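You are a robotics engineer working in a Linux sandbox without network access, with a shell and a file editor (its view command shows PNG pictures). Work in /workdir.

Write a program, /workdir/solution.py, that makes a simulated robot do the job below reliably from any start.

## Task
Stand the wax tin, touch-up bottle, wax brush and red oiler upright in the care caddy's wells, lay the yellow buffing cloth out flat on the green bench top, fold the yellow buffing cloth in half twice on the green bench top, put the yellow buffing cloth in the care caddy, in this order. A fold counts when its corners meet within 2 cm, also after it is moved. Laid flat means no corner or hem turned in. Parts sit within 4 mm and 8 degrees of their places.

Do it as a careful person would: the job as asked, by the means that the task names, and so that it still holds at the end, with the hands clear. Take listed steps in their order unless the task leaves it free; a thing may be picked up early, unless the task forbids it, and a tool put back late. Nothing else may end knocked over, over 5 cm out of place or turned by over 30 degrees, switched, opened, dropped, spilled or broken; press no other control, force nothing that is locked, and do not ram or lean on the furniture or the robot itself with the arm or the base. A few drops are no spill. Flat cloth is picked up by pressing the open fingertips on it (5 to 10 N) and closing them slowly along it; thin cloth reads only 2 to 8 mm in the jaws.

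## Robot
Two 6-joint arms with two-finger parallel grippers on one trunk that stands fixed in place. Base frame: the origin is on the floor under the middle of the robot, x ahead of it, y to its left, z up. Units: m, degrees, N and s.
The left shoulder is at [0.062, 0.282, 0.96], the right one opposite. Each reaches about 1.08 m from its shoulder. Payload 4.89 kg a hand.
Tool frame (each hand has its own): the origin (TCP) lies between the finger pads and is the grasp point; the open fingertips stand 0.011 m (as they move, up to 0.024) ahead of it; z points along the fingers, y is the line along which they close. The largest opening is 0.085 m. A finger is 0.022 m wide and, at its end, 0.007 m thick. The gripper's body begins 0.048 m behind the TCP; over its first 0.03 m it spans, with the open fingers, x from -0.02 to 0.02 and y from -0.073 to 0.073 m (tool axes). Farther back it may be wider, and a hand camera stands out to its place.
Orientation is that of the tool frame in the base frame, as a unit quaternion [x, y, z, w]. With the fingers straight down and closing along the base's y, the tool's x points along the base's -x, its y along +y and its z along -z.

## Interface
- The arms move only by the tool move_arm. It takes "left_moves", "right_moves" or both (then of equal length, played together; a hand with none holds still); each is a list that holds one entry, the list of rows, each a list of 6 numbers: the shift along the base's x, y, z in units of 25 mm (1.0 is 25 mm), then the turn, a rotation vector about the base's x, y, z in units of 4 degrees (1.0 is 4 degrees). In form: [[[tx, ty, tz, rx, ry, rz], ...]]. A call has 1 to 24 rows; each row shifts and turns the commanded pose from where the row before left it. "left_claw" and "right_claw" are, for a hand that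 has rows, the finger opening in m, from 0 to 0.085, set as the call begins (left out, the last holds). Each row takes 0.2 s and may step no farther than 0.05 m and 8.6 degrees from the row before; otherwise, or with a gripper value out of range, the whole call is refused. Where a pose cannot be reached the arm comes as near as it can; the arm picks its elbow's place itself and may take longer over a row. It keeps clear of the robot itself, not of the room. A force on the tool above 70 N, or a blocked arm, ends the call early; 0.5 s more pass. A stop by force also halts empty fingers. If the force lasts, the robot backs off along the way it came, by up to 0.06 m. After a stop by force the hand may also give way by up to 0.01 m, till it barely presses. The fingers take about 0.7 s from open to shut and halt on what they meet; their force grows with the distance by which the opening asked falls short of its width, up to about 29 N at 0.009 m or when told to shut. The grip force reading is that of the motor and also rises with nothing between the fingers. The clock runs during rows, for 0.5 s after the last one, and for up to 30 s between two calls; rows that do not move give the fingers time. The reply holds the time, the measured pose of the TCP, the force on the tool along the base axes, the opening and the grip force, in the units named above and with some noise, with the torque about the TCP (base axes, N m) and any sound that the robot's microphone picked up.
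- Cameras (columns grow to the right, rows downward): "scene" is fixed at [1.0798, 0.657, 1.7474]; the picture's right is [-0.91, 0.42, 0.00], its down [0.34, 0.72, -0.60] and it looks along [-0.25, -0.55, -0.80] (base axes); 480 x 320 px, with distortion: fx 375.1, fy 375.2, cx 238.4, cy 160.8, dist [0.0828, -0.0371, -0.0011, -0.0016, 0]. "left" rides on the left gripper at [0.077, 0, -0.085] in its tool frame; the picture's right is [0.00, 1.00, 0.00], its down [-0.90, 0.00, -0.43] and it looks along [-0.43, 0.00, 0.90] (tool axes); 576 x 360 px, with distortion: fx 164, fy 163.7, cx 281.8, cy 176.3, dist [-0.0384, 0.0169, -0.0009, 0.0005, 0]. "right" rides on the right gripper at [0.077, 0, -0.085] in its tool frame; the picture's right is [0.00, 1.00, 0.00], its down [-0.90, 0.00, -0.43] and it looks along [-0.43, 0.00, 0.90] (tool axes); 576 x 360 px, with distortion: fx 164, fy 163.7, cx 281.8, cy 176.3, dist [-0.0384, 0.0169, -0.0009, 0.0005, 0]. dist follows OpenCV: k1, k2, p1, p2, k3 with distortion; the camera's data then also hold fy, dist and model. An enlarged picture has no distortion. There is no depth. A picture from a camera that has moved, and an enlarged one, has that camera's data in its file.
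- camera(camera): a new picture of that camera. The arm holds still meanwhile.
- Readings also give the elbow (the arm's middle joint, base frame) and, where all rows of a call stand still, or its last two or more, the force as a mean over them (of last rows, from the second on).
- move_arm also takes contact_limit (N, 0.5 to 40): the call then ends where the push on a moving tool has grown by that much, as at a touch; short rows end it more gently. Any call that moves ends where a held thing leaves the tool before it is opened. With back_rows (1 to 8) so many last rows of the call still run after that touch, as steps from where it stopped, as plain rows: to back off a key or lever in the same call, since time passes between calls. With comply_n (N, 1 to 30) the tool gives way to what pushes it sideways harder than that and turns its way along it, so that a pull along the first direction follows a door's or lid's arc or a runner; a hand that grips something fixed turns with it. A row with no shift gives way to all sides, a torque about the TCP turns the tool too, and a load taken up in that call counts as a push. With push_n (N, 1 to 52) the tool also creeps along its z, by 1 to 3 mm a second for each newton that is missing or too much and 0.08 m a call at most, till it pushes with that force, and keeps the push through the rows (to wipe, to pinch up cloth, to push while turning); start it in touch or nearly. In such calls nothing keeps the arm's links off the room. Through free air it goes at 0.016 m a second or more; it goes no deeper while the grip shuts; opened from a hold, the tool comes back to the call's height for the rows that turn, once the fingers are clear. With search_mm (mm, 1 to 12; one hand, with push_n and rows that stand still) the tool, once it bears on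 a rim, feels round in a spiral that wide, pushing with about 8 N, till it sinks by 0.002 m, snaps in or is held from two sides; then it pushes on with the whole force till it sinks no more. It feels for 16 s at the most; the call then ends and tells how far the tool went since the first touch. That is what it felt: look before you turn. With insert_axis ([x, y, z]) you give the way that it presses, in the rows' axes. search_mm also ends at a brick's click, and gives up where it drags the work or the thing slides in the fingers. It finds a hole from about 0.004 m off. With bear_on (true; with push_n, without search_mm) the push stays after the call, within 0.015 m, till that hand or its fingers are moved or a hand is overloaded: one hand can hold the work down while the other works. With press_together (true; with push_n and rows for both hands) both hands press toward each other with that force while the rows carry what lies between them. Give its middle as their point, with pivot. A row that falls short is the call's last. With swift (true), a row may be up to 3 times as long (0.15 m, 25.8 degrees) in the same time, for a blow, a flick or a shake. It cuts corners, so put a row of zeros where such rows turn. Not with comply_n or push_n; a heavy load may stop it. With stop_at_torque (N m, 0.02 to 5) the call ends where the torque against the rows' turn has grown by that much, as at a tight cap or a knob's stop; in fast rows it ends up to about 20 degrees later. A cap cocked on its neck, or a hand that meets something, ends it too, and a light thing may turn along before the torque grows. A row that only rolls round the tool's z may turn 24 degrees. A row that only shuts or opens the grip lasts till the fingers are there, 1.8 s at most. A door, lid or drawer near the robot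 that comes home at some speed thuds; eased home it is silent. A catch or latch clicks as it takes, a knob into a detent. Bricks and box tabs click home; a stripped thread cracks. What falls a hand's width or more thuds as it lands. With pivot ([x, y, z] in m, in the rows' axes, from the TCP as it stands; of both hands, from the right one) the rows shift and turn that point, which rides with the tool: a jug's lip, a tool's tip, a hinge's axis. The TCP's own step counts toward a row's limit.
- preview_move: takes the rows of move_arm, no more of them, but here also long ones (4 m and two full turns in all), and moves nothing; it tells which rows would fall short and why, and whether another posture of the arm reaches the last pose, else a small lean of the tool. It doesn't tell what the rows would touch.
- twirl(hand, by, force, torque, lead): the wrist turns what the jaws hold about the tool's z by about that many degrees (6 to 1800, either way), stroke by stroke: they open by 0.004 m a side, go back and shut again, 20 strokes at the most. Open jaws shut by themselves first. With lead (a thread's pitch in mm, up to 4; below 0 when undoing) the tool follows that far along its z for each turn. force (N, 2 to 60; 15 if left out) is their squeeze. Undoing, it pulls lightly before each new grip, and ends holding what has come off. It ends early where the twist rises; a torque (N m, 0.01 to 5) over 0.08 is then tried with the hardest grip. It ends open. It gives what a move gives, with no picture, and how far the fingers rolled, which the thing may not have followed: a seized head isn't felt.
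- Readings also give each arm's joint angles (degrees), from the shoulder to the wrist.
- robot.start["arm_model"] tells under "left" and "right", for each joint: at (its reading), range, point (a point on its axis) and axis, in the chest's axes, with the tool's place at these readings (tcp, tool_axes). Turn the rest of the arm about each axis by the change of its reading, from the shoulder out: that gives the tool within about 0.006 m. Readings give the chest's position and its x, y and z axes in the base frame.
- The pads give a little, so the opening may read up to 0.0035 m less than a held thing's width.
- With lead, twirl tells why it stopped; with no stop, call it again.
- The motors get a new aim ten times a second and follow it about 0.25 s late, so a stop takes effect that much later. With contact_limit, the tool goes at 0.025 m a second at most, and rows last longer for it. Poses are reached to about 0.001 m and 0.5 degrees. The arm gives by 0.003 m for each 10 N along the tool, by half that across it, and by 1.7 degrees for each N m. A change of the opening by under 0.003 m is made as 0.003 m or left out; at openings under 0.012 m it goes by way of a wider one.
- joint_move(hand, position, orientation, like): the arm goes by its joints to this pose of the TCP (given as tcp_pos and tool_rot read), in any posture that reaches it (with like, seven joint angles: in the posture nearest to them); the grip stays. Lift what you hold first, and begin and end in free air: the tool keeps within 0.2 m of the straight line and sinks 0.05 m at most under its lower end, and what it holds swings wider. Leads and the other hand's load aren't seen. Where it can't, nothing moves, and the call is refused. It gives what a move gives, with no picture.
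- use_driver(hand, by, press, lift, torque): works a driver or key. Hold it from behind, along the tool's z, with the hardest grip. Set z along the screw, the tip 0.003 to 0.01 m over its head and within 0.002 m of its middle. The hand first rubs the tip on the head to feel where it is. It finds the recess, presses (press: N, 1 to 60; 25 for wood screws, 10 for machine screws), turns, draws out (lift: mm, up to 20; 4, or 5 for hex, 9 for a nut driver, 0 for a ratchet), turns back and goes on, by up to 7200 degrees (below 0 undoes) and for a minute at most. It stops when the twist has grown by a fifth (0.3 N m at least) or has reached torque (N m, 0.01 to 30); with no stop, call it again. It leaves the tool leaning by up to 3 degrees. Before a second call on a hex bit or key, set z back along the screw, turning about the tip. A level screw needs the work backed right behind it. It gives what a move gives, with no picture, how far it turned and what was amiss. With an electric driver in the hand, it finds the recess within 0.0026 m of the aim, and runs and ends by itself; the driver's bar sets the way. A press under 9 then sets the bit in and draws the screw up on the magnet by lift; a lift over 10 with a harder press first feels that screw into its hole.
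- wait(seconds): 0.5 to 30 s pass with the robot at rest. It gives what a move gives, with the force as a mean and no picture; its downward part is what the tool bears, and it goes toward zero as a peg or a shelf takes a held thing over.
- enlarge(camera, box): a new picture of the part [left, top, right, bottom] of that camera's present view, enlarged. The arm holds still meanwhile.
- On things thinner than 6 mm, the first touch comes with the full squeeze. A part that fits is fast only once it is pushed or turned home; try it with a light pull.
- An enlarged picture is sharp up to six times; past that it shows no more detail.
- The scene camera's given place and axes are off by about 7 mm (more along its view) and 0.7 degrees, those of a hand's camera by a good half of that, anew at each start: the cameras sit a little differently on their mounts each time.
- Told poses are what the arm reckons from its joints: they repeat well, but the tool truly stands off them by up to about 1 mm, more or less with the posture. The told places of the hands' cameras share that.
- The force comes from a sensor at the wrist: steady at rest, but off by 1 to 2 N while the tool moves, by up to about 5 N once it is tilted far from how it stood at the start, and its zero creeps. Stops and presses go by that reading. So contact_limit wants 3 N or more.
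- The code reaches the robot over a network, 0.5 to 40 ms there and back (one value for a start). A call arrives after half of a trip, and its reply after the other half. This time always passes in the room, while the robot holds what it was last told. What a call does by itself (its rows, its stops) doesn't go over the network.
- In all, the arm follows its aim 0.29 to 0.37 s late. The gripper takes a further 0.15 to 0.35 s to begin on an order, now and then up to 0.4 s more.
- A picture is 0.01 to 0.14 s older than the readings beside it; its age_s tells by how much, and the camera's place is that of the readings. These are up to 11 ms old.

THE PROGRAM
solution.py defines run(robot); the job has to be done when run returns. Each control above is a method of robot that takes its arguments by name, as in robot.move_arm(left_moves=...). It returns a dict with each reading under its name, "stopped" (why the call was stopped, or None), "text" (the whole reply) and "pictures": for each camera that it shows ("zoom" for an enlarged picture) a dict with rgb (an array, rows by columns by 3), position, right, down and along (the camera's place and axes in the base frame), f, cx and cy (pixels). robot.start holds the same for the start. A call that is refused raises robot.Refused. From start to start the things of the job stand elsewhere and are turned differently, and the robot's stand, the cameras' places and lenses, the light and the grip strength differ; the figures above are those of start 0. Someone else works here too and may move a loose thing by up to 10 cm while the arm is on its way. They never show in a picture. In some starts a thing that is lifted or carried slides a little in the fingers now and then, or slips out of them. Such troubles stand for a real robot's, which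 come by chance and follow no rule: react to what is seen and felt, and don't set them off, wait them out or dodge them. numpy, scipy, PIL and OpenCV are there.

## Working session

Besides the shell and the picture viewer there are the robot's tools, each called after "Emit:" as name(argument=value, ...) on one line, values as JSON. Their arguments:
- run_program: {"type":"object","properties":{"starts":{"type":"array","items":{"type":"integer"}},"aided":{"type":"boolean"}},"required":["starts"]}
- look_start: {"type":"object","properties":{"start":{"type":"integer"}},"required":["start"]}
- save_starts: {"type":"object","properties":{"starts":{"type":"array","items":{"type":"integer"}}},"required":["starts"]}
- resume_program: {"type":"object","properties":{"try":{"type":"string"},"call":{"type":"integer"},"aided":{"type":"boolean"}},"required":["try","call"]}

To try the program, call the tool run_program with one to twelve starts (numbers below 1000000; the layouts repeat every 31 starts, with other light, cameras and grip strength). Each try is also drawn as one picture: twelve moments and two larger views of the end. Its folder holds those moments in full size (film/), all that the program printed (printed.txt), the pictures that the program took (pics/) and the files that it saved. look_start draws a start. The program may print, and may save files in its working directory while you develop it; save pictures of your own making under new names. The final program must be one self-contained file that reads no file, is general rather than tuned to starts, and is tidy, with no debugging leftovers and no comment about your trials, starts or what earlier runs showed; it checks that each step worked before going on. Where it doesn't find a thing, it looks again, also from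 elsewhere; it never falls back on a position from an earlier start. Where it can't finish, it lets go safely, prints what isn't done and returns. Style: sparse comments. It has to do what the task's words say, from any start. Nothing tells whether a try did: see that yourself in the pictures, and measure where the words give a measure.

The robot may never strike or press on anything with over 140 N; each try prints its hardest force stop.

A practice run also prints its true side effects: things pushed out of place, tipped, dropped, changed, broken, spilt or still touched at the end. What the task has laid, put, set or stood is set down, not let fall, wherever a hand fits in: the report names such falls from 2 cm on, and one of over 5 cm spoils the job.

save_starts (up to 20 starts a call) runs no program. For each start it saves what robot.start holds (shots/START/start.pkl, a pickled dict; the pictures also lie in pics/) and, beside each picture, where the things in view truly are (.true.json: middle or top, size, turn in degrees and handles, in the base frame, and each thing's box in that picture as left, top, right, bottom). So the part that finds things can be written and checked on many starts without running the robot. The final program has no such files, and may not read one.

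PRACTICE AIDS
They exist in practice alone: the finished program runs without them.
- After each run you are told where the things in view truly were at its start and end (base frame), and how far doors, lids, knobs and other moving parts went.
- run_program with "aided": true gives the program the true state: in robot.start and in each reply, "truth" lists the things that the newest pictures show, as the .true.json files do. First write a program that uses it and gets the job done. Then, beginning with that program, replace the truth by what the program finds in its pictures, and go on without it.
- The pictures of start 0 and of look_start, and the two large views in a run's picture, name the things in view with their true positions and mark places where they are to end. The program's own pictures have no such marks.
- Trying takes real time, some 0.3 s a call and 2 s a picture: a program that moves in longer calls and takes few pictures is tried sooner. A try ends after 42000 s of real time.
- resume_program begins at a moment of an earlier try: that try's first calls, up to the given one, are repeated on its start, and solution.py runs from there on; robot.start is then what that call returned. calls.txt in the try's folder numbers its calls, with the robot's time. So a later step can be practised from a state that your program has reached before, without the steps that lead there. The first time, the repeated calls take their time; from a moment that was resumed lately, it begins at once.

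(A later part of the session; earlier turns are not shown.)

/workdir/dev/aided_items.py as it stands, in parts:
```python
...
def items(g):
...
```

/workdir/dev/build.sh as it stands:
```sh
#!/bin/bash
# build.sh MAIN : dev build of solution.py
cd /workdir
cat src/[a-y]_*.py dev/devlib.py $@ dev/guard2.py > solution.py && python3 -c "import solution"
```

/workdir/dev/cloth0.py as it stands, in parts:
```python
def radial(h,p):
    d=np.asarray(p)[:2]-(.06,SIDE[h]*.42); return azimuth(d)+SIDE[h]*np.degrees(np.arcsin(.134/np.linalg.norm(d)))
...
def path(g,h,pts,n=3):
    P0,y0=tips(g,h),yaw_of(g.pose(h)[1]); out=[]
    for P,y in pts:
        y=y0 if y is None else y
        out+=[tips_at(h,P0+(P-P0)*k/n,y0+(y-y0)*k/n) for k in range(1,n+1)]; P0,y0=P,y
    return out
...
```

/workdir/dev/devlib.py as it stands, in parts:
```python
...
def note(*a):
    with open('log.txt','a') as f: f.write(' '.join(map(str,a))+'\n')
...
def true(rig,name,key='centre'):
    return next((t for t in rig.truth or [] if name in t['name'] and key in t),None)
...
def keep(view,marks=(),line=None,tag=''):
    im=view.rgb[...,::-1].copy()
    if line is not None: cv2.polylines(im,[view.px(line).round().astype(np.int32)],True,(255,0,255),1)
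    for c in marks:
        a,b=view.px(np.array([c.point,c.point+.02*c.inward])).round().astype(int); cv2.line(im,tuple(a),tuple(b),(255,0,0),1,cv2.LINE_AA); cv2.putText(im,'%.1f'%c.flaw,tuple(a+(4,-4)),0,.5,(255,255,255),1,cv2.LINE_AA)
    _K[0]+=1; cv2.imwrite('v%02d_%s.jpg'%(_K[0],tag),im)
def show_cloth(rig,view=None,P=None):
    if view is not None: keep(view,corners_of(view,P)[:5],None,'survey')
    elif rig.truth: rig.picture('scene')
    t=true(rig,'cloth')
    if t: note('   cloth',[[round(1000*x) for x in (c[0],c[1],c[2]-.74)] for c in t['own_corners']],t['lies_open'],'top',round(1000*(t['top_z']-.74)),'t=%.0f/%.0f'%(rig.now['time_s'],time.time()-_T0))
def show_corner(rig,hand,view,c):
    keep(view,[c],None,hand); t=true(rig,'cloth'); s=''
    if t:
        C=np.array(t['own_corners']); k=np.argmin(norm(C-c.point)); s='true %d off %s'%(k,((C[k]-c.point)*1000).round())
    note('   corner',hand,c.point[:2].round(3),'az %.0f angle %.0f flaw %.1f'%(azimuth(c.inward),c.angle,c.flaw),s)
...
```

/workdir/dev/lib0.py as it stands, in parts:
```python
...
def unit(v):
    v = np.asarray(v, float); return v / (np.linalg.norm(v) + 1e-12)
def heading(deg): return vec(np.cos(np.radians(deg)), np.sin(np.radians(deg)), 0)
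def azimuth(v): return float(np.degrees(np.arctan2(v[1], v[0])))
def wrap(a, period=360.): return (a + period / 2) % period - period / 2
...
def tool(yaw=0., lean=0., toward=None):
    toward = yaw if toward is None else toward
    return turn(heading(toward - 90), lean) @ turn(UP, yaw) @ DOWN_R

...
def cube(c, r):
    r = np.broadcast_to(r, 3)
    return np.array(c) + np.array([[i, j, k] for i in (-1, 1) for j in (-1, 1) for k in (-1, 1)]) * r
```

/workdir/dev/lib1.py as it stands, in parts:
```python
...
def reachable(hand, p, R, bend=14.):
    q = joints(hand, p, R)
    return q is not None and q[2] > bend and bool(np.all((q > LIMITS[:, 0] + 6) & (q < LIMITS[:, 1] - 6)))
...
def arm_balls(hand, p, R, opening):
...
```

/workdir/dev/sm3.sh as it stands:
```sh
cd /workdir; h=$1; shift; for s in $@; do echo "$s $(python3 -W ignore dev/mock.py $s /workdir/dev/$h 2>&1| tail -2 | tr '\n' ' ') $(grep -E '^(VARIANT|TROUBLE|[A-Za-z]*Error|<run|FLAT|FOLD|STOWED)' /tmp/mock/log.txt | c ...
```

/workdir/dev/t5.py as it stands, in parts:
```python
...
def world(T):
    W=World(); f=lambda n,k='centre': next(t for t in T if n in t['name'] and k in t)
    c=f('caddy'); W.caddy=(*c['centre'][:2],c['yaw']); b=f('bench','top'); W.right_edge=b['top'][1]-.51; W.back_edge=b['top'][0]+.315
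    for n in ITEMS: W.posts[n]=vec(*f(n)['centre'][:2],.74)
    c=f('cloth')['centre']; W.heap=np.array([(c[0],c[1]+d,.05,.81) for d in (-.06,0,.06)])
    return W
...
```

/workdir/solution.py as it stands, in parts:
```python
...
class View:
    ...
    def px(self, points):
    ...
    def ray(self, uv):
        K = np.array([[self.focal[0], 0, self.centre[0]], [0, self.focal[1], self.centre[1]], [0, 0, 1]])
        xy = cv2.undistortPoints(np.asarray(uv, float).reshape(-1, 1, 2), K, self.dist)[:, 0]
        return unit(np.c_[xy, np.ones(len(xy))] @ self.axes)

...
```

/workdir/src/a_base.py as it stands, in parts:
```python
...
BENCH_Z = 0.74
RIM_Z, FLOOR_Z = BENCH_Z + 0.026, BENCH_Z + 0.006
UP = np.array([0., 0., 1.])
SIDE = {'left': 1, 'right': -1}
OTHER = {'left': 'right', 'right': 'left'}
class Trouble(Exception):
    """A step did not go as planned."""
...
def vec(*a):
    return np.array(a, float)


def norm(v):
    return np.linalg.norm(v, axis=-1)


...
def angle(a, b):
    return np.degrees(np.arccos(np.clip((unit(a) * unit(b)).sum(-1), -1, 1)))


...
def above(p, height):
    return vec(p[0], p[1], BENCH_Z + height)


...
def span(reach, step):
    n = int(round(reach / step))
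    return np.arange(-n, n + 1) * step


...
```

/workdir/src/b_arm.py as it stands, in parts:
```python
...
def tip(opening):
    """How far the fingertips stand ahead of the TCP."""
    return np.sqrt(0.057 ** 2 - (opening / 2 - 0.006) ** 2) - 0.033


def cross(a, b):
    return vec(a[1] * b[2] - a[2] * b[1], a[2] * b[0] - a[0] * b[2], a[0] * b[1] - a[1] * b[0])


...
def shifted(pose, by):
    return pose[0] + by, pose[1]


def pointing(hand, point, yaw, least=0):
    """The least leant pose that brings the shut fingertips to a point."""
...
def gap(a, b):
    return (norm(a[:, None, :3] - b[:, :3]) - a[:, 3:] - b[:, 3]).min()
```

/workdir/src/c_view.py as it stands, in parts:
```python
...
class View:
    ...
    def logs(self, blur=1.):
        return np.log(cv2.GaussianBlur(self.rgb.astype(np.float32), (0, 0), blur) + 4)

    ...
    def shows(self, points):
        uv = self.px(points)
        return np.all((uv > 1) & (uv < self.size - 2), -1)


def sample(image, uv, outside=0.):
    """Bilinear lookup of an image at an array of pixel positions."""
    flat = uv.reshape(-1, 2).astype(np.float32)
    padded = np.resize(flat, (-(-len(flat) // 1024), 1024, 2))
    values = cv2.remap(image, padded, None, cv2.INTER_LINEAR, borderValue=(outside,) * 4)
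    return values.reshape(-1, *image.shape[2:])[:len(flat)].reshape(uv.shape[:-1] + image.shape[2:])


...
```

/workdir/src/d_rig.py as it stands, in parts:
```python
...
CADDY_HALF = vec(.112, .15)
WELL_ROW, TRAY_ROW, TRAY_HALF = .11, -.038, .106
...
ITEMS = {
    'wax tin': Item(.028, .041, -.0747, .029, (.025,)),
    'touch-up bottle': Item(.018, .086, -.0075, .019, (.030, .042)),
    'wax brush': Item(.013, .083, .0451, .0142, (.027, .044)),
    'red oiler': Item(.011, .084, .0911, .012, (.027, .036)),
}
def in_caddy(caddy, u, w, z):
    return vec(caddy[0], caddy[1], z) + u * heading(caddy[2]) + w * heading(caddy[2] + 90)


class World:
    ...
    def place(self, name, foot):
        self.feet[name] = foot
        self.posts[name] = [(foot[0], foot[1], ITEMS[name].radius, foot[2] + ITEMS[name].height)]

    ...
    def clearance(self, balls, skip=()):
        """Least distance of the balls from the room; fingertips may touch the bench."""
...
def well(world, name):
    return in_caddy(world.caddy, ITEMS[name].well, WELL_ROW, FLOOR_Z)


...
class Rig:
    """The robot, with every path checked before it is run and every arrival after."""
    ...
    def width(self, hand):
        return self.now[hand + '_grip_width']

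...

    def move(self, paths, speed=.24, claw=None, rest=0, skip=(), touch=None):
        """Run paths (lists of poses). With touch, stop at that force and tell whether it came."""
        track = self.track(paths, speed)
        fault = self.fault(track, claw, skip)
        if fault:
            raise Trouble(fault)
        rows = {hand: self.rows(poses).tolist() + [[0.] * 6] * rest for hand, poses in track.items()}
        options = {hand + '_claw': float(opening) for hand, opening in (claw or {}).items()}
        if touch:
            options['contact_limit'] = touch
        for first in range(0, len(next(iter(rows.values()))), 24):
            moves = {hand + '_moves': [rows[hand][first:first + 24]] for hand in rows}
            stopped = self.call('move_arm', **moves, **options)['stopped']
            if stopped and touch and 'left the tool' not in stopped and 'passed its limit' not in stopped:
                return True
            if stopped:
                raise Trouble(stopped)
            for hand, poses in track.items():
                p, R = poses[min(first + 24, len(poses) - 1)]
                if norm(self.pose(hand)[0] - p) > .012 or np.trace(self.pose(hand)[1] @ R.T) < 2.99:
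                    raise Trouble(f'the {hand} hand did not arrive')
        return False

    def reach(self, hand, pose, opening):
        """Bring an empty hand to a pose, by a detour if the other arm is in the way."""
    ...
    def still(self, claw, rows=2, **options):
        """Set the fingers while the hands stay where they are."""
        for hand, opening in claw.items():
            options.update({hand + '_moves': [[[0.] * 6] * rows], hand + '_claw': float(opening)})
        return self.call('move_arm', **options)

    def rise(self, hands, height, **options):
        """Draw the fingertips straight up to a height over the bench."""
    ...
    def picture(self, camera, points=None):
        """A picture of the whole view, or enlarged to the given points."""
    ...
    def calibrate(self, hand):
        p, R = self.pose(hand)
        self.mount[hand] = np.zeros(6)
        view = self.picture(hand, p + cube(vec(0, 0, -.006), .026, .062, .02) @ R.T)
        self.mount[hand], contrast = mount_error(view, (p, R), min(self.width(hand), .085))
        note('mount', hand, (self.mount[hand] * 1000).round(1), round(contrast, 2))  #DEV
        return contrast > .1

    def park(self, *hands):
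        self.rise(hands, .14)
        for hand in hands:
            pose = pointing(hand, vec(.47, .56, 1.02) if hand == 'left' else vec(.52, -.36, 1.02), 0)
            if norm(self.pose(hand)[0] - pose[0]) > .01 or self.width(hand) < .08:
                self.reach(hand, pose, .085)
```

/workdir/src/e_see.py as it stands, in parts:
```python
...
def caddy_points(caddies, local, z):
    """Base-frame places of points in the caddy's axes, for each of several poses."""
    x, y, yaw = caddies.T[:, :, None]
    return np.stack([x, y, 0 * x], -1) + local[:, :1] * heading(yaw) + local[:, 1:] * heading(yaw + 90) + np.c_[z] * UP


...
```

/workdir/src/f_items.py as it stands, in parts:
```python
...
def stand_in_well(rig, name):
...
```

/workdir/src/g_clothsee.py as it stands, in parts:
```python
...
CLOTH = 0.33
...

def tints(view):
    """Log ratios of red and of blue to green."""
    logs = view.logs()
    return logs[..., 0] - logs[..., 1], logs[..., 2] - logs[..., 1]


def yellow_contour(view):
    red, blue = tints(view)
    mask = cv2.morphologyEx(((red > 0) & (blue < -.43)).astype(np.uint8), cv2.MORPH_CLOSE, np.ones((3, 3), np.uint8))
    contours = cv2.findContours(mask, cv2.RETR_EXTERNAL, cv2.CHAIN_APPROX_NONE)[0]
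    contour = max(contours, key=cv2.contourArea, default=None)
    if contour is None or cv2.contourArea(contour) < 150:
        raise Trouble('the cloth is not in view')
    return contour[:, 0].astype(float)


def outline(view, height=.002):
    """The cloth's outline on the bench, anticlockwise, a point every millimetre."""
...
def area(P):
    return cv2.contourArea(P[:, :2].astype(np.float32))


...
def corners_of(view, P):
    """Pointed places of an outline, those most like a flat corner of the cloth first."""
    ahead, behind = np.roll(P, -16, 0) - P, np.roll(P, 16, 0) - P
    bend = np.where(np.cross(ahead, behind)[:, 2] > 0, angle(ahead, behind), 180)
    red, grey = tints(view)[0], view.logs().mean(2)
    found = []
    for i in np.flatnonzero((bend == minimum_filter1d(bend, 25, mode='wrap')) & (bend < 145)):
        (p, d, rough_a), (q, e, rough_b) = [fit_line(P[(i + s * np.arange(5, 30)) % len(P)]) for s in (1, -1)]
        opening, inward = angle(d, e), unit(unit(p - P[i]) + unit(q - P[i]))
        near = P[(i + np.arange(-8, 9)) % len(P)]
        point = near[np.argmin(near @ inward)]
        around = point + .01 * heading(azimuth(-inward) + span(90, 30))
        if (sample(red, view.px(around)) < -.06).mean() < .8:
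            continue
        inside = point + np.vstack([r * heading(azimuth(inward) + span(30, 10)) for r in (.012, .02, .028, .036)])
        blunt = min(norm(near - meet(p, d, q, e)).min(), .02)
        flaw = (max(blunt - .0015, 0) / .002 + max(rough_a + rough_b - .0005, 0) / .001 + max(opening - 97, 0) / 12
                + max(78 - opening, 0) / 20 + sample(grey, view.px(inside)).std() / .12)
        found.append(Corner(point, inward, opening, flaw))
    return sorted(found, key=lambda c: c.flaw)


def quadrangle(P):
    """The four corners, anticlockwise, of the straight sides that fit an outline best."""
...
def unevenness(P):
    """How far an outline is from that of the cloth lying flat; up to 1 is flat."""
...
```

```bash
cd /workdir; grep -h -E "^ROUND|taut|hangs|TROUBLE" runs/015_*/log.txt | sed -e 's/np.float64//g' -e "s/[',]//g" | cut -c1-150 | awk '/^ROUND/{printf "\n%s",$0;next}{printf " |%s",substr($0,1,28)}' | sed -e 's/ROUND //' -e 's/call [0-9]* //' | tr -s ' ' | cut -c1-215
```

```text
0 open 0.16 area 0.19 uneven 16.1 flaws [4.9 5.7 6.1* 8.1 10.6] pairs [] | hangs 0.231 | taut 0.218 0.0029 0.0029
1 open 0.6 area 0.63 uneven 9.6 flaws [0.4* 0.9 2.3 2.4 3.9*] pairs [(3.9 [3 -9]) (4.0 [3 -9]) (6.8 [3 1])] | hangs 0.441 | taut 0.402 0.0029 0.0029
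2 open 0.42 area 0.42 uneven 15.0 flaws [2.4* 3.6 4.6 6.1 7.1*] pairs [(10.2 [3 -9]) (13.4 [3 2]) (15.3 [2 -9])] | hangs 0.403 | taut 0.400 0.0031 0.0024
3 open 0.46 area 0.46 uneven 21.6 flaws [1.0* 2.4 3.9 4.1*] pairs [(5.8 [0 -9]) (8.8 [3 0])] | taut 0.286 0.0029 0.0019
4 open 0.98 area 1.00 uneven 2.8 flaws [0.2* 1.0* 3.3 3.6 6.8] pairs [(4.9 [2 -9]) (5.6 [2 -9]) (8.1 [-9 0])] | hangs 0.400 | taut 0.394 0.0019 0.0036
5 open 0.27 area 0.27 uneven 23.5 flaws [0.5* 3.3 4.6 4.6 5.3] pairs [(7.2 [0 -9]) (9.5 [0 -9]) (11.6 [-9 -9])]
0 open 0.16 area 0.17 uneven 16.5 flaws [3.0* 3.2 3.9 4.0 6.1] pairs [(10.8 [-9 1]) (11.5 [-9 1]) (15.4 [-9 -9])] | hangs 0.329 | taut 0.381 0.0042 0.0023
1 open 0.38 area 0.39 uneven 12.4 flaws [2.3* 7.5] pairs [(11.7 [-9 3])] | hangs 0.404 | taut 0.417 0.0023 0.0023
2 open 0.46 area 0.47 uneven 18.1 flaws [0.4* 3.3 4.2 5.1* 8.7] pairs [(6.6 [0 -9]) (8.3 [0 1])] | taut 0.276 0.0015 0.0042
3 open 0.95 area 0.98 uneven 4.6 flaws [1.8* 2.1* 4.2 4.8 6.5] pairs [(7.3 [-9 2]) (7.6 [0 -9]) (9.8 [0 -9])] | hangs 0.392 |TROUBLE the corner is not wh
4 open 0.3 area 0.31 uneven 27.0 flaws [1.5 3.7 4.1 5.0 5.2] pairs [(8.3 [-9 -9]) (9.1 [-9 -9]) (14.7 [-9 -9])] |TROUBLE the corner is not wh
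5 open 0.3 area 0.31 uneven 28.4 flaws [1.6 3.8 4.4 4.8 5.1] pairs [(8.6 [-9 -9]) (9.3 [-9 -9]) (14.7 [-9 -9])]
0 open 0.16 area 0.18 uneven 17.7 flaws [2.7] pairs [] | hangs 0.301 | taut 0.334 0.0023 0.0029
1 open 0.39 area 0.41 uneven 19.8 flaws [1.1* 2.2* 2.5* 3.8] pairs [(5.9 [1 2]) (7.1 [1 -9])] | taut 0.257 0.0023 0.0029
2 open 0.53 area 0.56 uneven 12.9 flaws [0.7* 2.7* 4.9 6.1* 6.9*] pairs [(6.1 [0 3]) (7.1 [0 -9]) (9.6 [0 2])] |TROUBLE the cloth is not in 
3 open 0.18 area 0.18 uneven 16.4 flaws [3.2 5.2 6.2 9.2 10.4*] pairs [] | hangs 0.378 | taut 0.378 0.0017 0.0029
4 open 0.47 area 0.49 uneven 15.2 flaws [5.6 7.3* 9.2* 13.5] pairs [] | hangs 0.349 | taut 0.342 0.0032 0.0023
5 open 0.44 area 0.46 uneven 11.5 flaws [2.7* 3.2 7.1*] pairs [(10.9 [3 1])]
0 open 0.18 area 0.19 uneven 16.5 flaws [2.1 3.0 3.2* 4.0* 4.5] pairs [(9.1 [-9 -9]) (10.2 [3 -9]) (13.1 [-9 0])] | hangs 0.391 | taut 0.385 0.0037 0.0023
1 open 0.31 area 0.33 uneven 15.8 flaws [1.7* 3.8 4.1* 5.8] pairs [(8.5 [2 1]) (10.8 [2 -9]) (11.3 [-9 1])] | taut 0.290 0.0021 0.0032
2 open 0.97 area 1.01 uneven 1.4 flaws [0.1* 0.9* 1.4* 1.6* 7.2] pairs [(1.2 [3 0]) (3.7 [2 1]) (11.1 [-9 1])]
0 open 0.2 area 0.23 uneven 15.4 flaws [3.5 5.1 5.4 5.7* 6.4] pairs [(13.1 [-9 -9]) (13.9 [3 -9])] | hangs 0.407 | taut 0.364 0.0032 0.0029
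1 open 0.36 area 0.37 uneven 13.0 flaws [1.1* 1.3 3.4* 4.6 5.1] pairs [(6.2 [-9 0]) (11.9 [-9 -9])] | hangs 0.255 | taut 0.258 0.0017 0.0029
2 open 0.38 area 0.40 uneven 15.2 flaws [0.3* 2.1* 2.1 3.6 4.1] pairs [(3.5 [3 2]) (6.7 [-9 2]) (7.0 [-9 3])] | taut 0.262 0.0023 0.002
3 open 0.8 area 0.82 uneven 4.5 flaws [0.5* 2.8 2.9* 3.4* 4.3*] pairs [(4.7 [0 -9]) (5.4 [0 1]) (10.3 [3 2])] | taut 0.291 0.0017 0.0032
4 open 0.96 area 0.99 uneven 1.3 flaws [0.1* 0.8* 3.0* 3.2] pairs [(1.1 [3 2]) (7.0 [0 -9])] | taut 0.294 0.0023 0.0017
5 open 1.0 area 1.02 uneven 2.2 flaws [0.3* 2.1* 3.7 4.2 5.0*] pairs [(5.4 [-9 2]) (6.7 [3 2]) (7.4 [0 -9])] |TROUBLE stopped in row 9 (ri |TROUBLE the wax tin does not
0 open 0.17 area 0.20 uneven 16.1 flaws [2.1 2.7 2.9* 3.3 4.4] pairs [(8.4 [3 -9]) (9.4 [-9 -9]) (11.4 [-9 -9])] | hangs 0.440 | taut 0.418 0.002 0.0023
1 open 0.39 area 0.40 uneven 12.0 flaws [0.3* 1.5* 1.7* 5.0* 5.2] pairs [(4.1 [0 1]) (6.4 [2 1]) (9.5 [3 2])] | taut 0.293 0.0016 0.0023
2 open 0.98 area 1.00 uneven 1.1 flaws [0.8* 1.2* 1.6* 1.7*] pairs [(2.7 [3 2]) (3.0 [0 1])]
0 open 0.18 area 0.18 uneven 16.5 flaws [2.1* 2.4 3.5* 5.6 6.9] pairs [(9.3 [-9 1]) (10.5 [3 1])] | hangs 0.416 | taut 0.375 0.0024 0.0027
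1 open 0.3 area 0.29 uneven 19.8 flaws [3.1* 3.4 5.2 6.9 8.0] pairs [(13.0 [-9 1]) (14.5 [-9 -9]) (16.5 [2 1])] | hangs 0.382 | taut 0.369 0.0031 0.0027
2 open 0.35 area 0.35 uneven 14.0 flaws [1.9* 2.9 3.5* 4.0 4.5] pairs [(8.4 [1 2]) (8.5 [1 -9]) (13.2 [-9 -9])] |TROUBLE the corner is not wh
3 open 0.35 area 0.35 uneven 14.0 flaws [3.3* 3.4* 3.5 4.2 4.3] pairs [(10.1 [-9 -9]) (11.3 [1 2]) (11.8 [-9 -9])] |TROUBLE the corner is not wh
4 open 0.35 area 0.35 uneven 13.4 flaws [3.5 3.5* 3.6* 4.2 4.4] pairs [(9.8 [-9 -9]) (11.8 [-9 2]) (11.9 [-9 -9])] | hangs 0.395 | taut 0.407 0.0031 0.0024
5 open 0.4 area 0.40 uneven 51.9 flaws [1.4* 1.7* 2.5 3.9 3.9] pairs [(7.2 [-9 1]) (7.3 [-9 -9]) (10.3 [3 0])]
0 open 0.17 area 0.18 uneven 17.4 flaws [2.9 3.1* 4.2* 4.5 4.9] pairs [(10.6 [3 -9]) (11.6 [-9 -9]) (12.7 [3 -9])] | hangs 0.338 | taut 0.324 0.0032 0.0032
1 open 0.29 area 0.29 uneven 14.2 flaws [0.9* 0.9* 7.0] pairs [(4.5 [0 1])] | taut 0.285 0.0016 0.0028
2 open 0.8 area 0.82 uneven 7.4 flaws [0.2* 2.7 3.1* 3.7* 4.0] pairs [(5.0 [3 2]) (5.4 [-9 2]) (6.7 [-9 1])] |TROUBLE stopped in row 2 (ri
3 open 0.67 area 0.70 uneven 9.7 flaws [1.9* 2.0* 2.4 4.8*] pairs [(4.8 [-9 1]) (8.3 [3 1])] | hangs 0.397 | taut 0.412 0.0023 0.0028
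4 open 0.31 area 0.30 uneven 16.9 flaws [3.1 4.0 4.0 4.5 5.1] pairs [(9.5 [-9 -9]) (11.9 [-9 -9]) (15.2 [-9 -9])] | hangs 0.349 | taut 0.293 0.0032 0.0028
5 open 0.38 area 0.40 uneven 99.0 flaws [1.0 1.2* 1.7 4.9 6.7*] pairs [(3.5 [-9 -9]) (4.5 [1 -9]) (6.9 [-9 1])] |TROUBLE stopped in row 9 (ri
0 open 0.15 area 0.18 uneven 16.8 flaws [2.5 3.3 7.8 8.9* 14.6] pairs [(20.6 [-9 -9]) (21.2 [-9 -9]) (27.1 [-9 -9])] | hangs 0.165 |TROUBLE the arms would meet 
1 open 0.14 area 0.15 uneven 17.0 flaws [2.2 2.3 2.6* 6.2* 7.6] pairs [] |TROUBLE stopped in row 4 (le
2 open 0.19 area 0.21 uneven 17.6 flaws [4.3 4.4 5.2 5.4 6.6*] pairs [] | hangs 0.264 | taut 0.257 0.0048 0.004
3 open 0.28 area 0.32 uneven 16.3 flaws [1.1* 1.1* 1.9 2.7 10.7] pairs [(3.9 [0 2]) (5.3 [0 -9]) (6.7 [-9 -9])] | hangs 0.429 | taut 0.430 0.0017 0.0107
4 open 0.35 area 0.36 uneven 14.0 flaws [1.6* 2.5* 4.1* 6.1 6.2] pairs [(11.3 [2 -9]) (17.0 [2 -9])] | hangs 0.449 | taut 0.426 0.0107 0.0021
5 open 0.34 area 0.34 uneven 16.4 flaws [2.6 3.0* 3.1 3.2 3.7*] pairs [(7.1 [-9 -9]) (9.7 [-9 -9]) (9.8 [0 -9])]
0 open 0.16 area 0.19 uneven 16.2 flaws [1.6 3.3 4.0 4.1 5.6] pairs [(10.1 [-9 -9]) (10.7 [-9 -9]) (11.0 [-9 -9])] | hangs 0.176 | taut 0.213 0.0041 0.0024
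1 open 0.21 area 0.22 uneven 17.0 flaws [1.0* 2.7 3.8 4.6 4.7] pairs [(6.9 [1 -9]) (7.0 [1 -9]) (8.7 [1 -9])] | hangs 0.460 | taut 0.386 0.0027 0.0035
2 open 0.32 area 0.31 uneven 14.1 flaws [3.1 3.6* 4.5 6.0*] pairs [(10.6 [-9 -9]) (12.0 [-9 3])] | hangs 0.360 | taut 0.350 0.0051 0.0032
3 open 0.45 area 0.46 uneven 11.6 flaws [2.0 2.6 5.3 5.3*] pairs [(6.1 [-9 -9])] | hangs 0.382 | taut 0.412 0.0032 0.0027
4 open 0.58 area 0.59 uneven 12.9 flaws [3.0 3.1 3.4 5.3 7.9*] pairs [(7.8 [-9 -9]) (9.1 [-9 -9])] | hangs 0.386 | taut 0.379 0.0032 0.0019
5 open 0.35 area 0.35 uneven 18.7 flaws [2.2 2.6 3.6 5.3 6.3] pairs [(8.7 [-9 -9]) (10.0 [-9 -9]) (13.0 [-9 -9])]
0 open 0.17 area 0.18 uneven 17.4 flaws [4.5 5.5 5.6 7.7 8.6] pairs [(18.3 [-9 -9])] |TROUBLE the corner is not wh
1 open 0.17 area 0.18 uneven 17.5 flaws [4.8 5.9 6.1 7.4] pairs [(18.5 [-9 -9])] | hangs 0.267 | taut 0.222 0.0044 0.0044 |TROUBLE stopped in row 13 (r
2 open 0.1 area 0.11 uneven 18.6 flaws [3.3 3.4 4.8 7.1 7.4*] pairs [] | hangs 0.217 | taut 0.241 0.0027 0.0032
3 open 0.24 area 0.25 uneven 159.2 flaws [1.2* 2.6 2.9 3.0 3.1*] pairs [(7.8 [-9 -9]) (8.3 [-9 -9]) (8.4 [1 -9])] | hangs 0.413 | taut 0.392 0.0024 0.0036
4 open 0.44 area 0.45 uneven 16.9 flaws [2.1 2.4* 4.3* 5.0] pairs [(8.8 [2 -9]) (9.7 [1 2]) (11.3 [2 -9])] |TROUBLE the corner is not wh
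5 open 0.44 area 0.45 uneven 17.0 flaws [2.0 2.1* 4.1* 5.1] pairs [(8.3 [2 -9]) (9.2 [1 2]) (11.0 [2 -9])]
0 open 0.19 area 0.18 uneven 23.1 flaws [3.5 3.5 3.7* 4.0 6.1] pairs [(10.9 [-9 -9]) (11.0 [3 -9]) (11.5 [-9 -9])] | hangs 0.334 | taut 0.343 0.0035 0.0029
1 open 0.33 area 0.33 uneven 99.0 flaws [3.5 4.1* 4.2 4.7 4.8] pairs [(11.1 [-9 -9]) (11.1 [-9 -9]) (11.2 [-9 1])] | hangs 0.410 | taut 0.419 0.0026 0.0032
2 open 0.39 area 0.39 uneven 18.6 flaws [0.2* 2.1* 2.8* 4.3 5.0*] pairs [(5.7 [2 3]) (8.6 [-9 2]) (8.8 [0 3])] | taut 0.266 0.0016 0.0029
3 open 0.9 area 0.92 uneven 2.0 flaws [0.7* 1.5* 3.1* 3.9*] pairs [(5.5 [1 0]) (6.7 [2 3])] |TROUBLE the cloth is not in 
4 open 0.19 area 0.18 uneven 16.3 flaws [1.6* 3.6 3.6 3.8 4.0] pairs [(10.0 [3 -9])] | hangs 0.378 | taut 0.395 0.0026 0.0032
5 open 0.47 area 0.48 uneven 21.0 flaws [1.1* 2.6 4.2 5.1 5.3*] pairs [(7.2 [0 -9])]
```

```bash
cd /workdir; cp src/h_cloth.py dev/h_cloth_v2.py; cp src/i_fold.py dev/i_fold_v1.py; python3 - <<'E'
s=open('src/g_clothsee.py').read()
a=s.index('def tints(view)'); b=s.index('    contours = cv2.findContours')
s=s[:a]+'''def yellow_contour(view):
    red, blue, _ = view.tints().transpose(2, 0, 1)
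    mask = cv2.morphologyEx(((red > .22) & (blue < -.27)).astype(np.uint8), cv2.MORPH_CLOSE, np.ones((3, 3), np.uint8))
'''+s[b:]
s=s.replace("    red, grey = tints(view)[0], view.logs().mean(2)\n","    tints = view.tints()\n")
s=s.replace("(sample(red, view.px(around)) < -.06).mean() < .8","(sample(tints, view.px(around))[:, 1] > -.2).mean() < .8")
s=s.replace("sample(grey, view.px(inside)).std()","sample(tints, view.px(inside))[:, 2].std()")
open('src/g_clothsee.py','w').write(s)
s=open('src/d_rig.py').read()
s=s.replace("def move(self, paths, speed=.24, claw=None, rest=0, skip=(), touch=None):","def move(self, paths, speed=.24, claw=None, rest=0, skip=(), touch=None, **options):")
s=s.replace("options = {hand + '_claw': float(opening) for hand, opening in (claw or {}).items()}","options.update({hand + '_claw': float(opening) for hand, opening in (claw or {}).items()})")
open('src/d_rig.py','w').write(s)
E
cat > src/h_cloth.py <<'E'


# ---------------------------------------------------------------- handling the cloth

JAW = .044
INSET = .013
RELEASE = [.005]  #DEV


def work_middle(world):
    """Where the cloth is to lie flat: at the front of the bench, left of the caddy."""
    caddy = caddy_points(world.caddy[None], cube(vec(0, 0), *CADDY_HALF), 0)[0, :, 1].max()
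    return above((world.front + .2, min(max(caddy + .26, .11), world.left - .2)), 0)


def holds(rig, hand):
    return .0012 < rig.width(hand) < .025


def need_hold(rig, *hands):
    for hand in hands:
        if not holds(rig, hand):
            raise Trouble(f'the cloth is not in the {hand} hand')


def survey(rig, spot, half=.25):
    """Look down on the cloth with the left hand; gives the picture and the outline."""
    rig.park('right')
    rig.rise(['left'], .12)
    for _ in range(3):
        eye = above((min(spot[0] + .02, .95), np.clip(spot[1], 0, .5)), .14 + half / 2)
        rig.move({'left': [pointing('left', eye, 0)]}, claw={'left': .085})
        view = rig.picture('left', cube(spot, half, half, 0))
        try:
            P = outline(view)
            if view.shows(P).all():
                break
        except Trouble:
            pass
        P = outline(rig.picture('left'))
        spot, half = (P.min(0) + P.max(0)) / 2, half + .04
    else:
        raise Trouble('the cloth is not wholly in view')
    show_cloth(rig, view, P)  #DEV
    return view, P


def on_cloth(point, yaw, lean, jaw):
    """The pose with both fingertips on the bench, either side of a point."""
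    R = tool(yaw, lean)
    edge = .0095 * np.clip(lean / 10, -1, 1) * R[:, 0]
    return above(point, .001) - edge - tip(jaw) * R[:, 2], R


def corner_pose(rig, hand, corner, toward, jaw=JAW):
    """Astride a corner, closing along one of its hems, the outer finger just off the other."""
    half = np.clip(corner.angle / 2, 20, 45)
    options = [(angle(heading(azimuth(corner.inward) + side * half), toward) / 2 + abs(lean), side, lean)
               for side in (1, -1) for lean in range(-39, 40, 3)]
    for _, side, lean in sorted(options):
        along = azimuth(corner.inward) + side * half
        point = corner.point + (jaw / 2 - .002) * heading(along) + INSET * heading(along - 90 * side)
        pose = on_cloth(point, along + 90 * SIDE[hand], lean, jaw)
        if (reachable(hand, pose, 20) and reachable(hand, shifted(pose, .09 * UP), 10)
                and rig.world.clearance(arm_balls(hand, pose, jaw)) > .003):
            return pose
    raise Trouble(f'the {hand} hand cannot get at the corner at {corner.point.round(2)}')


def closer_look(rig, hand, corner):
    view = rig.picture(hand, cube(corner.point, .06, .06, 0))
    P = outline(view)
    if norm(P - corner.point).min() > .03:
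        raise Trouble('the corner is not where it was')
    near = [c for c in corners_of(view, P) if norm(c.point - corner.point) < .035]
    corner = min(near, key=lambda c: c.flaw + norm(c.point - corner.point) / .015,
                 default=corner._replace(point=P[np.argmin(norm(P - corner.point))]))
    show_corner(rig, hand, view, corner)  #DEV
    return corner


def press_and_close(rig, poses, jaw):
    """Press the open fingertips on the cloth and close them along it."""
    claw = {hand: jaw for hand in poses}
    rig.move({hand: [shifted(pose, .05 * UP), shifted(pose, .012 * UP)] for hand, pose in poses.items()}, .12, claw)
    for hand, pose in poses.items():
        rig.move({hand: [shifted(pose, -.006 * UP)]}, touch=4)
    rig.still(claw, 1, push_n=7)
    rig.still({hand: 0 for hand in poses}, 3, push_n=7)
    note('   pinch', *['%s %.4f lean %.0f' % (h, rig.width(h), angle(p[1][:, 2], -UP)) for h, p in poses.items()])  #DEV
    return all(holds(rig, hand) for hand in poses)


def pinch(rig, hand, corner, toward):
    """Take a corner, with a larger bite after each miss; gives the corner as last seen."""
    for jaw in (JAW, .054, .066):
        rig.rise([hand], .085)
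        rig.reach(hand, shifted(corner_pose(rig, hand, corner, toward, jaw), .09 * UP), .07)
        corner = closer_look(rig, hand, corner)
        if press_and_close(rig, {hand: corner_pose(rig, hand, corner, toward, jaw)}, jaw):
            return corner
        rig.still({hand: jaw})
    raise Trouble('the corner will not be pinched')


def let_go(rig, *hands, jaw=JAW):
    rig.still({hand: jaw for hand in hands}, 4)
    rig.rise(hands, .09, speed=.15)


def carry(rig, stops, speed=.2):
    """Lead the holding hands through stops: for each hand a list of (fingertip point, yaw)."""
    rig.move({hand: [pointing(hand, *stop) for stop in path] for hand, path in stops.items()}, speed)
    need_hold(rig, *stops)


def carry_between(rig, middles, length, speed=.15):
    """The same for both hands side by side, a length apart."""
    carry(rig, {hand: [(middle + vec(0, s * length / 2, 0), rig.yaw(hand)) for middle in middles]
                for hand, s in SIDE.items()}, speed)


def stretch(rig):
    """Hold the cloth up between the hands and draw it just taut; gives the span."""
    middle = work_middle(rig.world) + (-.03, 0, .35)
    slack = np.clip(norm(rig.tips('left') - rig.tips('right')) - .01, .225, .33)
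    rig.rise(SIDE, .06)
    line, start = rig.tips('left') - rig.tips('right'), (rig.tips('left') + rig.tips('right')) / 2
    length, slant = norm(line[:2]), azimuth(line)
    carry(rig, {hand: [(start + t * (middle - start) + s * (length + t * (slack - length)) / 2 * heading(slant + t * (90 - slant)),
                        rig.yaw(hand) + t * (90 - slant)) for t in (.25, .5, .75, 1)] for hand, s in SIDE.items()})
    rig.move({hand: [pointing(hand, middle + vec(0, s * .21, 0), rig.yaw(hand))] for hand, s in SIDE.items()}, .007, touch=3)
    need_hold(rig, *SIDE)
    length = norm(rig.tips('left') - rig.tips('right'))
    note('   taut %.3f' % length, rig.width('left'), rig.width('right'), 'yaws %.0f %.0f' % (rig.yaw('left'), rig.yaw('right')), 'F', rig.now['left_wrist_force'][1], rig.now['right_wrist_force'][1])  #DEV
    show_cloth(rig)  #DEV
    return length - .004


def hanging_length(rig, hand):
    """How far the cloth hangs below a hand, seen from the other one."""
    top = rig.tips(hand)
    view = rig.picture(OTHER[hand])
    rays = view.ray(yellow_contour(view))
    level = unit((top - view.pos) * (1, 1, 0))
    heights = view.pos[2] + rays[:, 2] * ((top - view.pos) @ level) / np.maximum(rays @ level, .1)
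    return float(np.clip(top[2] - heights.min(), .15, .46))


def take_tip(rig, hand, spot, way, toward):
    """Look round a spot and pinch the corner that sticks out farthest along a way."""
    rig.rise([hand], .1)
    rig.reach(hand, pointing(hand, above(spot + (.02, 0, 0) + .02 * way, .16), 0), .085)
    view = rig.picture(hand, cube(spot, .14, .14, 0))
    tips = [c for c in corners_of(view, outline(view)) if norm(c.point - spot) < .17 and c.inward @ way < 0]
    keep(view, tips, None, 'tip')  #DEV
    if not tips:
        raise Trouble('the end of the cloth is not to be seen')
    return pinch(rig, hand, max(tips, key=lambda c: c.point @ way / .012 - c.flaw), toward)


def draw_out(rig, corner):
    """Hang the cloth up, trail it and take its end, hand over hand, till opposite corners are held."""
    hand = 'left'
    corner = pinch(rig, hand, corner, heading(azimuth(corner.inward) - 45))
    for last in (False, False, False, True):
        way = vec(0, SIDE[hand], 0)
        spot = work_middle(rig.world) - (.03, 0, 0) - .14 * way
        yaw = wrap(rig.yaw(hand) + azimuth(-way) - azimuth(corner.inward))
        watch = spot + (-.22, 0, .24) - .16 * way
        rig.rise([hand], .12)
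        rig.reach(OTHER[hand], (watch, tool(azimuth(spot - watch), 65)), .085)
        rig.move({hand: [pointing(hand, above(spot, .48), yaw)]}, rest=2)
        need_hold(rig, hand)
        length = hanging_length(rig, hand)
        note('   hangs %.3f' % length, hand)  #DEV
        show_cloth(rig)  #DEV
        whole = last or length > .385
        stops = [(0, length + .01), (.08, length - .05), (.22, length - .1), (.3, max(length - .22, .06))]
        carry(rig, {hand: [(above(spot + ahead * way, height), yaw) for ahead, height in stops]}, .16)
        if not whole:
            carry(rig, {hand: [(above(spot + .3 * way, .012), yaw)]})
            let_go(rig, hand)
            rig.park(hand)
        hand = OTHER[hand]
        corner = take_tip(rig, hand, spot + .06 * way, -way, way - (1, 0, 0))
        if whole:
            return


def take_hem(rig, length):
    """Lay the cloth down doubled over the held diagonal and move the left hand to its far corner."""
    middle = work_middle(rig.world)
    carry_between(rig, [middle + (x, 0, z) for x, z in ((0, .29), (-.06, .21), (-.14, .05), (-.14, .008))], length)
    let_go(rig, 'left')
    show_cloth(rig)  #DEV
    take_tip(rig, 'left', middle + (.04, 0, 0), vec(1, 0, 0), vec(-1, -1, 0))


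def lay_flat(rig, length, way):
    """With a hem taut between the hands, trail the cloth over the bench and let it go."""
    end = work_middle(rig.world) + (way * (CLOTH / 2 - INSET), 0, RELEASE[0])
    stops = ((.39, .345), (.39, .29), (0, 0)) if way > 0 else ((.4, .345), (.4, .325), (.31, .275), (0, 0))
    carry_between(rig, [end + (-way * back, 0, height) for back, height in stops], length)
    show_cloth(rig)  #DEV
    let_go(rig, *SIDE)


def hem_pairs(rig, corners):
    """Pairs of corners (left hand's, right hand's) that may end one hem, likeliest first."""
    pairs = []
    for a in corners:
        for b in corners:
            line = a.point - b.point
            way = np.sign(cross(line, a.inward + b.inward)[2])
            if .2 < norm(line) < CLOTH + .03 and 10 < azimuth(line) < 150:
                try:
                    grips = [arm_balls(hand, corner_pose(rig, hand, c, -SIDE[hand] * line), .07) for hand, c in zip(SIDE, (a, b))]
                except Trouble:
                    continue
                if gap(*grips) > .025:
                    square = (angle(a.inward, heading(azimuth(-line) - 45 * way))
                              + angle(b.inward, heading(azimuth(line) + 45 * way)))
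                    pairs.append((a.flaw + b.flaw + abs(CLOTH - norm(line)) / .04 + square / 40, way, a, b))
    return sorted(pairs, key=lambda pair: pair[0])


def give_up_hold(rig):
    """Lower whatever the hands still hold onto the bench, let it go and draw back."""
    middle = work_middle(rig.world)
    hands = [hand for hand in SIDE if holds(rig, hand)]
    empty = [hand for hand in SIDE if hand not in hands]
    if empty:
        rig.still({hand: max(rig.width(hand), .05) for hand in empty})
        rig.park(*empty)
    if any(rig.tips(hand)[2] > BENCH_Z + .03 for hand in hands):
        rig.move({hand: [pointing(hand, middle + (0, SIDE[hand] * .115, height), rig.yaw(hand))
                         for height in (max(rig.tips(hand)[2] - BENCH_Z, .04), .02)] for hand in hands}, .15)
    if hands:
        let_go(rig, *hands, jaw=.05)
        rig.park(*hands)


def spread(rig):
    """Lay the cloth out flat; gives its corners."""
    mishaps = 0
    for attempt in range(ROUNDS):
        try:
            view, P = survey(rig, work_middle(rig.world))
            note('ROUND', attempt, 'call', rig.n)  #DEV
            if unevenness(P) < 1 + .1 * attempt:
                return quadrangle(P)
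            corners = corners_of(view, P)
            pairs = hem_pairs(rig, corners[:8]) if area(P) > .7 * CLOTH ** 2 else []
            note('   flaws', [round(float(c.flaw), 1) for c in corners[:5]], 'pairs', [(round(float(p[0]), 1), int(p[1])) for p in pairs[:3]])  #DEV
            if pairs:
                _, way, a, b = pairs[mishaps % len(pairs)]
                pinch(rig, 'left', a, b.point - a.point)
                pinch(rig, 'right', b, a.point - b.point)
            elif corners:
                way = 1
                draw_out(rig, corners[mishaps % len(corners)])
            else:
                raise Trouble('the cloth shows no corner')
            mishaps = 0
            length = stretch(rig)
            if length > .315:
                take_hem(rig, length)
                way, length = 1, stretch(rig)
            lay_flat(rig, length, way)
        except Trouble as trouble:
            note('TROUBLE', trouble)  #DEV
            mishaps += 1
            give_up_hold(rig)
    raise Trouble('the cloth does not lie flat')
E
cat > src/i_fold.py <<'E'


# ---------------------------------------------------------------- folding and stowing

HANG = CLOTH / 2 - .005
OVERHANG = .04


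def line_poses(rig, ends, way, moves, jaw):
    """Poses for both hands astride the ends of a line, fit for the moves that follow."""
    def options(hand, point):
        poses = [(abs(lean) / 12 + abs(wrap(yaw - radial(hand, point))) / 120, on_cloth(point, yaw, lean, jaw))
                 for yaw in azimuth(way) + vec(90, -90) for lean in range(-36, 37, 6)]
        return [(cost, pose) for cost, pose in poses if rig.world.clearance(arm_balls(hand, pose, jaw)) > .003
                and all(reachable(hand, shifted(pose, move), 14) for move in moves)]

    pairs = [(a + b, {'left': left, 'right': right}) for p, q in (ends, ends[::-1])
             for rights in [options('right', q)] for a, left in options('left', p) for b, right in rights]
    for _, poses in sorted(pairs, key=lambda pair: pair[0]):
        if all(gap(*[arm_balls(hand, shifted(pose, move), jaw) for hand, pose in poses.items()]) > .018 for move in moves):
            return poses
    raise Trouble('the hands cannot both get at the fold line')


def fold(rig, Q, way, shift, layers):
    """Pinch both ends of the line that halves the cloth, lift it and lay it over along way."""
    Q = min((np.roll(Q, k, 0) for k in range(4)), key=lambda Q: angle(Q[1] - Q[0], way))
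    ends = np.array([Q[0] + Q[1], Q[2] + Q[3]]) / 2
    along = unit(ends[1] - ends[0])
    way = cross(along, UP)
    jaw = .05
    stops = ((0, 0), (0, HANG + .03), (shift - .28, HANG + .02), (shift - .17, HANG - .035), (shift, .006))
    moves = [ahead * way + height * UP for ahead, height in stops]
    poses = line_poses(rig, ends + (.008 + .008 * layers) * vec(1, -1)[:, None] * along, way, moves, jaw)
    rig.park(*SIDE)
    for hand in sorted(poses, key=lambda hand: -poses[hand][0][0]):
        rig.reach(hand, shifted(poses[hand], .09 * UP), jaw)
    if not press_and_close(rig, poses, jaw):
        raise Trouble('the fold line will not be pinched')
    show_cloth(rig)  #DEV
    rig.move({hand: [shifted(pose, move) for move in moves[1:3]] for hand, pose in poses.items()}, .12, rest=3)
    show_cloth(rig)  #DEV
    need_hold(rig, *SIDE)
    rig.move({hand: [shifted(pose, move) for move in moves[3:]] for hand, pose in poses.items()}, .1)
    let_go(rig, *SIDE, jaw=.04)


def slide_to_edge(rig, Q):
    """Press two fingertips on the folded cloth and slide it till its four corners jut over the front edge."""
    middle, stack = Q.mean(0), min(Q, key=lambda q: q[0] + q[1])
    twist = wrap(180 - azimuth(stack - middle))
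    goal = vec(rig.world.front + norm(stack - middle) - OVERHANG, middle[1] - .03, BENCH_Z)
    start, end = on_cloth(middle, -twist / 2, 0, .07), on_cloth(goal, twist / 2, 0, .07)
    rig.park('right')
    rig.move({'left': [shifted(start, .08 * UP), shifted(start, .025 * UP)]}, claw={'left': .07})
    if not rig.move({'left': [shifted(start, -.005 * UP)]}, touch=4):
        raise Trouble('the fingers do not meet the folded cloth')
    depth = (rig.pose('left')[0] - start[0])[2] * UP
    rig.move({'left': [shifted(end, depth)]}, .05, push_n=4)
    rig.rise(['left'], .1, speed=.12)


def tray_paths(rig):
    """Ways to trail the folded cloth along a diagonal of the tray, the best first."""
    paths = []
    middle = in_caddy(rig.world.caddy, 0, TRAY_ROW, FLOOR_Z)
    half = CLOTH / np.sqrt(8)
    hang = 2 * half - OVERHANG + .005
    for diagonal in (-45, -135, 45, 135):
        way = heading(rig.world.caddy[2] + diagonal)
        end = middle + (hang - half) * way + .012 * UP
        stops = [end - back * way + height * UP
                 for back, height in ((hang + .04, hang + .06), (hang + .04, hang + .015), (hang - .03, hang - .045))]
        for facing in (90, -90):
            yaw = azimuth(way) + facing
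            for lean in (30, 20, 10, 0, -10, -20):
                R = tool(yaw, lean, azimuth(-way))
                last = end - tip(0) * R[:, 2], R
                if (reachable('right', last, 20) and reachable('right', shifted(last, .1 * UP), 10)
                        and rig.world.clearance(arm_balls('right', last, .04), ['caddy']) > .004):
                    cost = (diagonal > 0) - lean / 25 + abs(wrap(yaw - radial('right', end))) / 200
                    paths.append((cost, [(stop, yaw) for stop in stops], last))
                    break
    return sorted(paths, key=lambda path: path[0])


def stow(rig, stack):
    """Take the jutting corners by their faces and trail the folded cloth into the tray."""
    rig.park('left')
    paths = tray_paths(rig)
    if not paths:
        raise Trouble('the right hand cannot bring the cloth into the caddy')
    _, stops, last = paths[0]
    point = vec(rig.world.front - .005, stack[1], BENCH_Z + .003)

    def level(lean, by):
        R = tool(90, lean, 0)
        return point + by - tip(0) * R[:, 2], R

    rig.move({'right': [level(20, (-.06, 0, .18)), level(80, (-.06, 0, .02)), level(80, (-.05, 0, -.01))]}, claw={'right': .08})
    rig.move({'right': [level(80, (-.01, 0, -.01)), level(80, (0, 0, 0))]}, .08)
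    keep(rig.picture('right'), tag='level')  #DEV
    rig.still({'right': 0}, 4)
    note('   level grip', rig.width('right'))  #DEV
    need_hold(rig, 'right')
    rig.move({'right': [level(80, (0, 0, .03)), level(45, (.03, 0, .14)), level(0, (.1, 0, .3))]}, .12)
    show_cloth(rig)  #DEV
    carry(rig, {'right': [(above(stops[0][0], .3), stops[0][1]), *stops[:2]]}, .15)
    rig.still({'right': 0}, 3)
    show_cloth(rig)  #DEV
    rig.move({'right': [pointing('right', *stops[2]), last]}, .1, skip=['caddy'])
    rig.still({'right': .04}, 4)
    rig.move({'right': [shifted(last, .03 * unit(last[0] - stops[0][0]) * (1, 1, 0) + .04 * UP), shifted(last, .1 * UP)]}, .1, skip=['caddy'])
E
cat > dev/x5.py <<'E'

ROUNDS=6
def run(robot):
    rig=Rig(robot); variant=int(abs(robot.start['pictures']['scene']['position'][0])*1e4); RELEASE[0]=(.005,.016)[variant%2]; note('VARIANT',variant%2)
    for h in SIDE: rig.calibrate(h)
    find_things(rig)
    for name in ITEMS: stand_in_well(rig,name)
    note('ITEMS DONE',rig.n,rig.now['time_s']); rig.world.posts.pop('cloth',0)
    Q=spread(rig); note('FLAT',rig.n); M=Q.mean(0)
    fold(rig,Q,vec(1,0,0),.05,1)
    view,P=survey(rig,M-(.03,0,0),.22); note('FOLD1',rig.n); unevenness(P)
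    fold(rig,quadrangle(P),vec(0,1,0),.11,2)
    view,P=survey(rig,M+(-.03,.03,0),.16); note('FOLD2',rig.n); unevenness(P); Q=quadrangle(P)
    slide_to_edge(rig,Q)
    view,P=survey(rig,above((rig.world.front+.08,Q.mean(0)[1]-.03),0),.16); note('SLID',rig.n)
    stow(rig,P[np.argmin(P[:,0])])
    rig.rise(['right'],.16); keep(rig.picture('right',cube(in_caddy(rig.world.caddy,0,TRAY_ROW,FLOOR_Z),.16,.16,0)),tag='survey'); show_cloth(rig); note('STOWED'); rig.park('right')
E
cat > dev/mk4.py <<'E'
def find_things(rig):
    W=rig.world; rig.rise(SIDE,.14); rig.picture('scene')
    for offsets in ({'right': -.26, 'left': .26}, {'left': .46, 'right': 0}):
        for hand, y in offsets.items(): rig.reach(hand, (vec(.8,y,1.06), tool(0, 8)), .085)
    for h in SIDE: rig.green[h]=vec(np.log(74/96),np.log(82/96),4.42)
    b=true(rig,'bench','top')['top']; c=true(rig,'caddy'); W.front,W.back,W.right,W.left=b[0]-.325,b[0]+.325,b[1]-.52,b[1]+.52
    W.caddy=vec(*c['centre'][:2],c['yaw']) if c else vec(.9,-.25,30)
    for n in ITEMS: W.place(n,well(W,n))
_S={'n':0}; _rp=Rig.__init__
def _init(self,r):
    global RIG; RIG=self; _rp(self,r)
Rig.__init__=_init
def _poly(names):
    m.wide=.002; M=work_middle(RIG.world)+UP*.002; f=lambda *p:np.array([M+(x,y,0) for x,y in p]); L=.165
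    if 'survey' in names:
        _S['n']+=1; _S['p']=[f((.1,.18),(.05,.1),(.06,-.05),(.13,-.05),(.15,.12)),f((L,L),(-L,L),(-L,-L),(.1,-L),(L,-.09)),f((L,L),(.1,L),(-L,.1),(-L,-L),(L,-L)),f((L,L),(-L,L),(-L,-L),(L,-L)),f((.05,L),(.05-L,L),(.05-L,-L),(.05,-L)),f((.05,.11),(.05-L,.11),(.05-L,.11-L),(.05,.11-L)),f((-.24,0),(-.123,-.117),(-.006,0),(-.123,.117))][min(_S['n']-1,6)]
    elif 'hanging_length' in names:
        _S['h']=_S.get('h',0)+1; T=RIG.tips('left' if holds(RIG,'left') else 'right'); k=1 if _S['h']>1+HOPS else .7; return np.array([T,T+(-.04,.04,-.3*k),T+(0,0,-.44*k),T+(.04,-.04,-.3*k)])
    elif 'take_hem' in names and 'pinch' not in names: _S['p']=f((.08,0),(-.12,.2),(-.12,-.2))
    elif 'draw_out' in names and 'pinch' not in names: s=1 if _S['h']%2 else -1; _S['p']=f((-.05,-.08*s),(0,-.03*s),(0,.1*s),(-.1,.1*s),(-.1,-.03*s))
    return _S['p']
m.poly=_poly; HOPS=int(__import__('sys').argv[1])%2
_mv=Rig.move
def _move(rig,paths,speed=.24,*a,**k):
    if speed==.007:
        _S['s']=_S.get('s',0)+1; L=.39 if _S['s']==1 else .25; mid=(rig.tips('left')+rig.tips('right'))/2
        return _mv(rig,{h:[pointing(h,mid+vec(0,s*L/2,0),rig.yaw(h))] for h,s in SIDE.items()})
    return _mv(rig,paths,speed,*a,**k)
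Rig.move=_move
E
bash dev/build.sh dev/x5.py; sed -i 's/\^(VARIANT|TROUBLE|/^(TROUBLE|Trouble|/' dev/sm3.sh; bash dev/sm3.sh mk4.py 0 1 2 9
```

```text
0 MOCK hit bench right [0.517 0.182 0.737] sim 236.79999999999637  TROUBLE the right hand cannot reach [1.04 0.06 1.09] TROUBLE the right hand cannot reach [1.04 0.06 1.09] FLAT 128 FOLD1 147 FOLD2 166 <run_path>.Trouble: touch 
1 MOCK hit bench right [0.517 0.207 0.737] sim 262.39999999999543  TROUBLE the right hand cannot reach [1.04 0.08 1.1 ] FLAT 149 FOLD1 168 FOLD2 187 <run_path>.Trouble: touch 
2 sim 192.7999999999982  TROUBLE the right hand cannot reach [1.09 0.01 1.1 ] TROUBLE the right hand cannot reach [1.09 0.01 1.1 ] FLAT 128 FOLD1 147 <run_path>.Trouble: the hands cannot both get at the fold line 
9 MOCK hit bench right [0.517 0.193 0.737] sim 262.49999999999534  TROUBLE the right hand cannot reach [1.04 0.07 1.1 ] TROUBLE the right hand cannot reach [1.04 0.07 1.1 ] FLAT 147 FOLD1 166 FOLD2 185 <run_path>.Trouble: touch 
```

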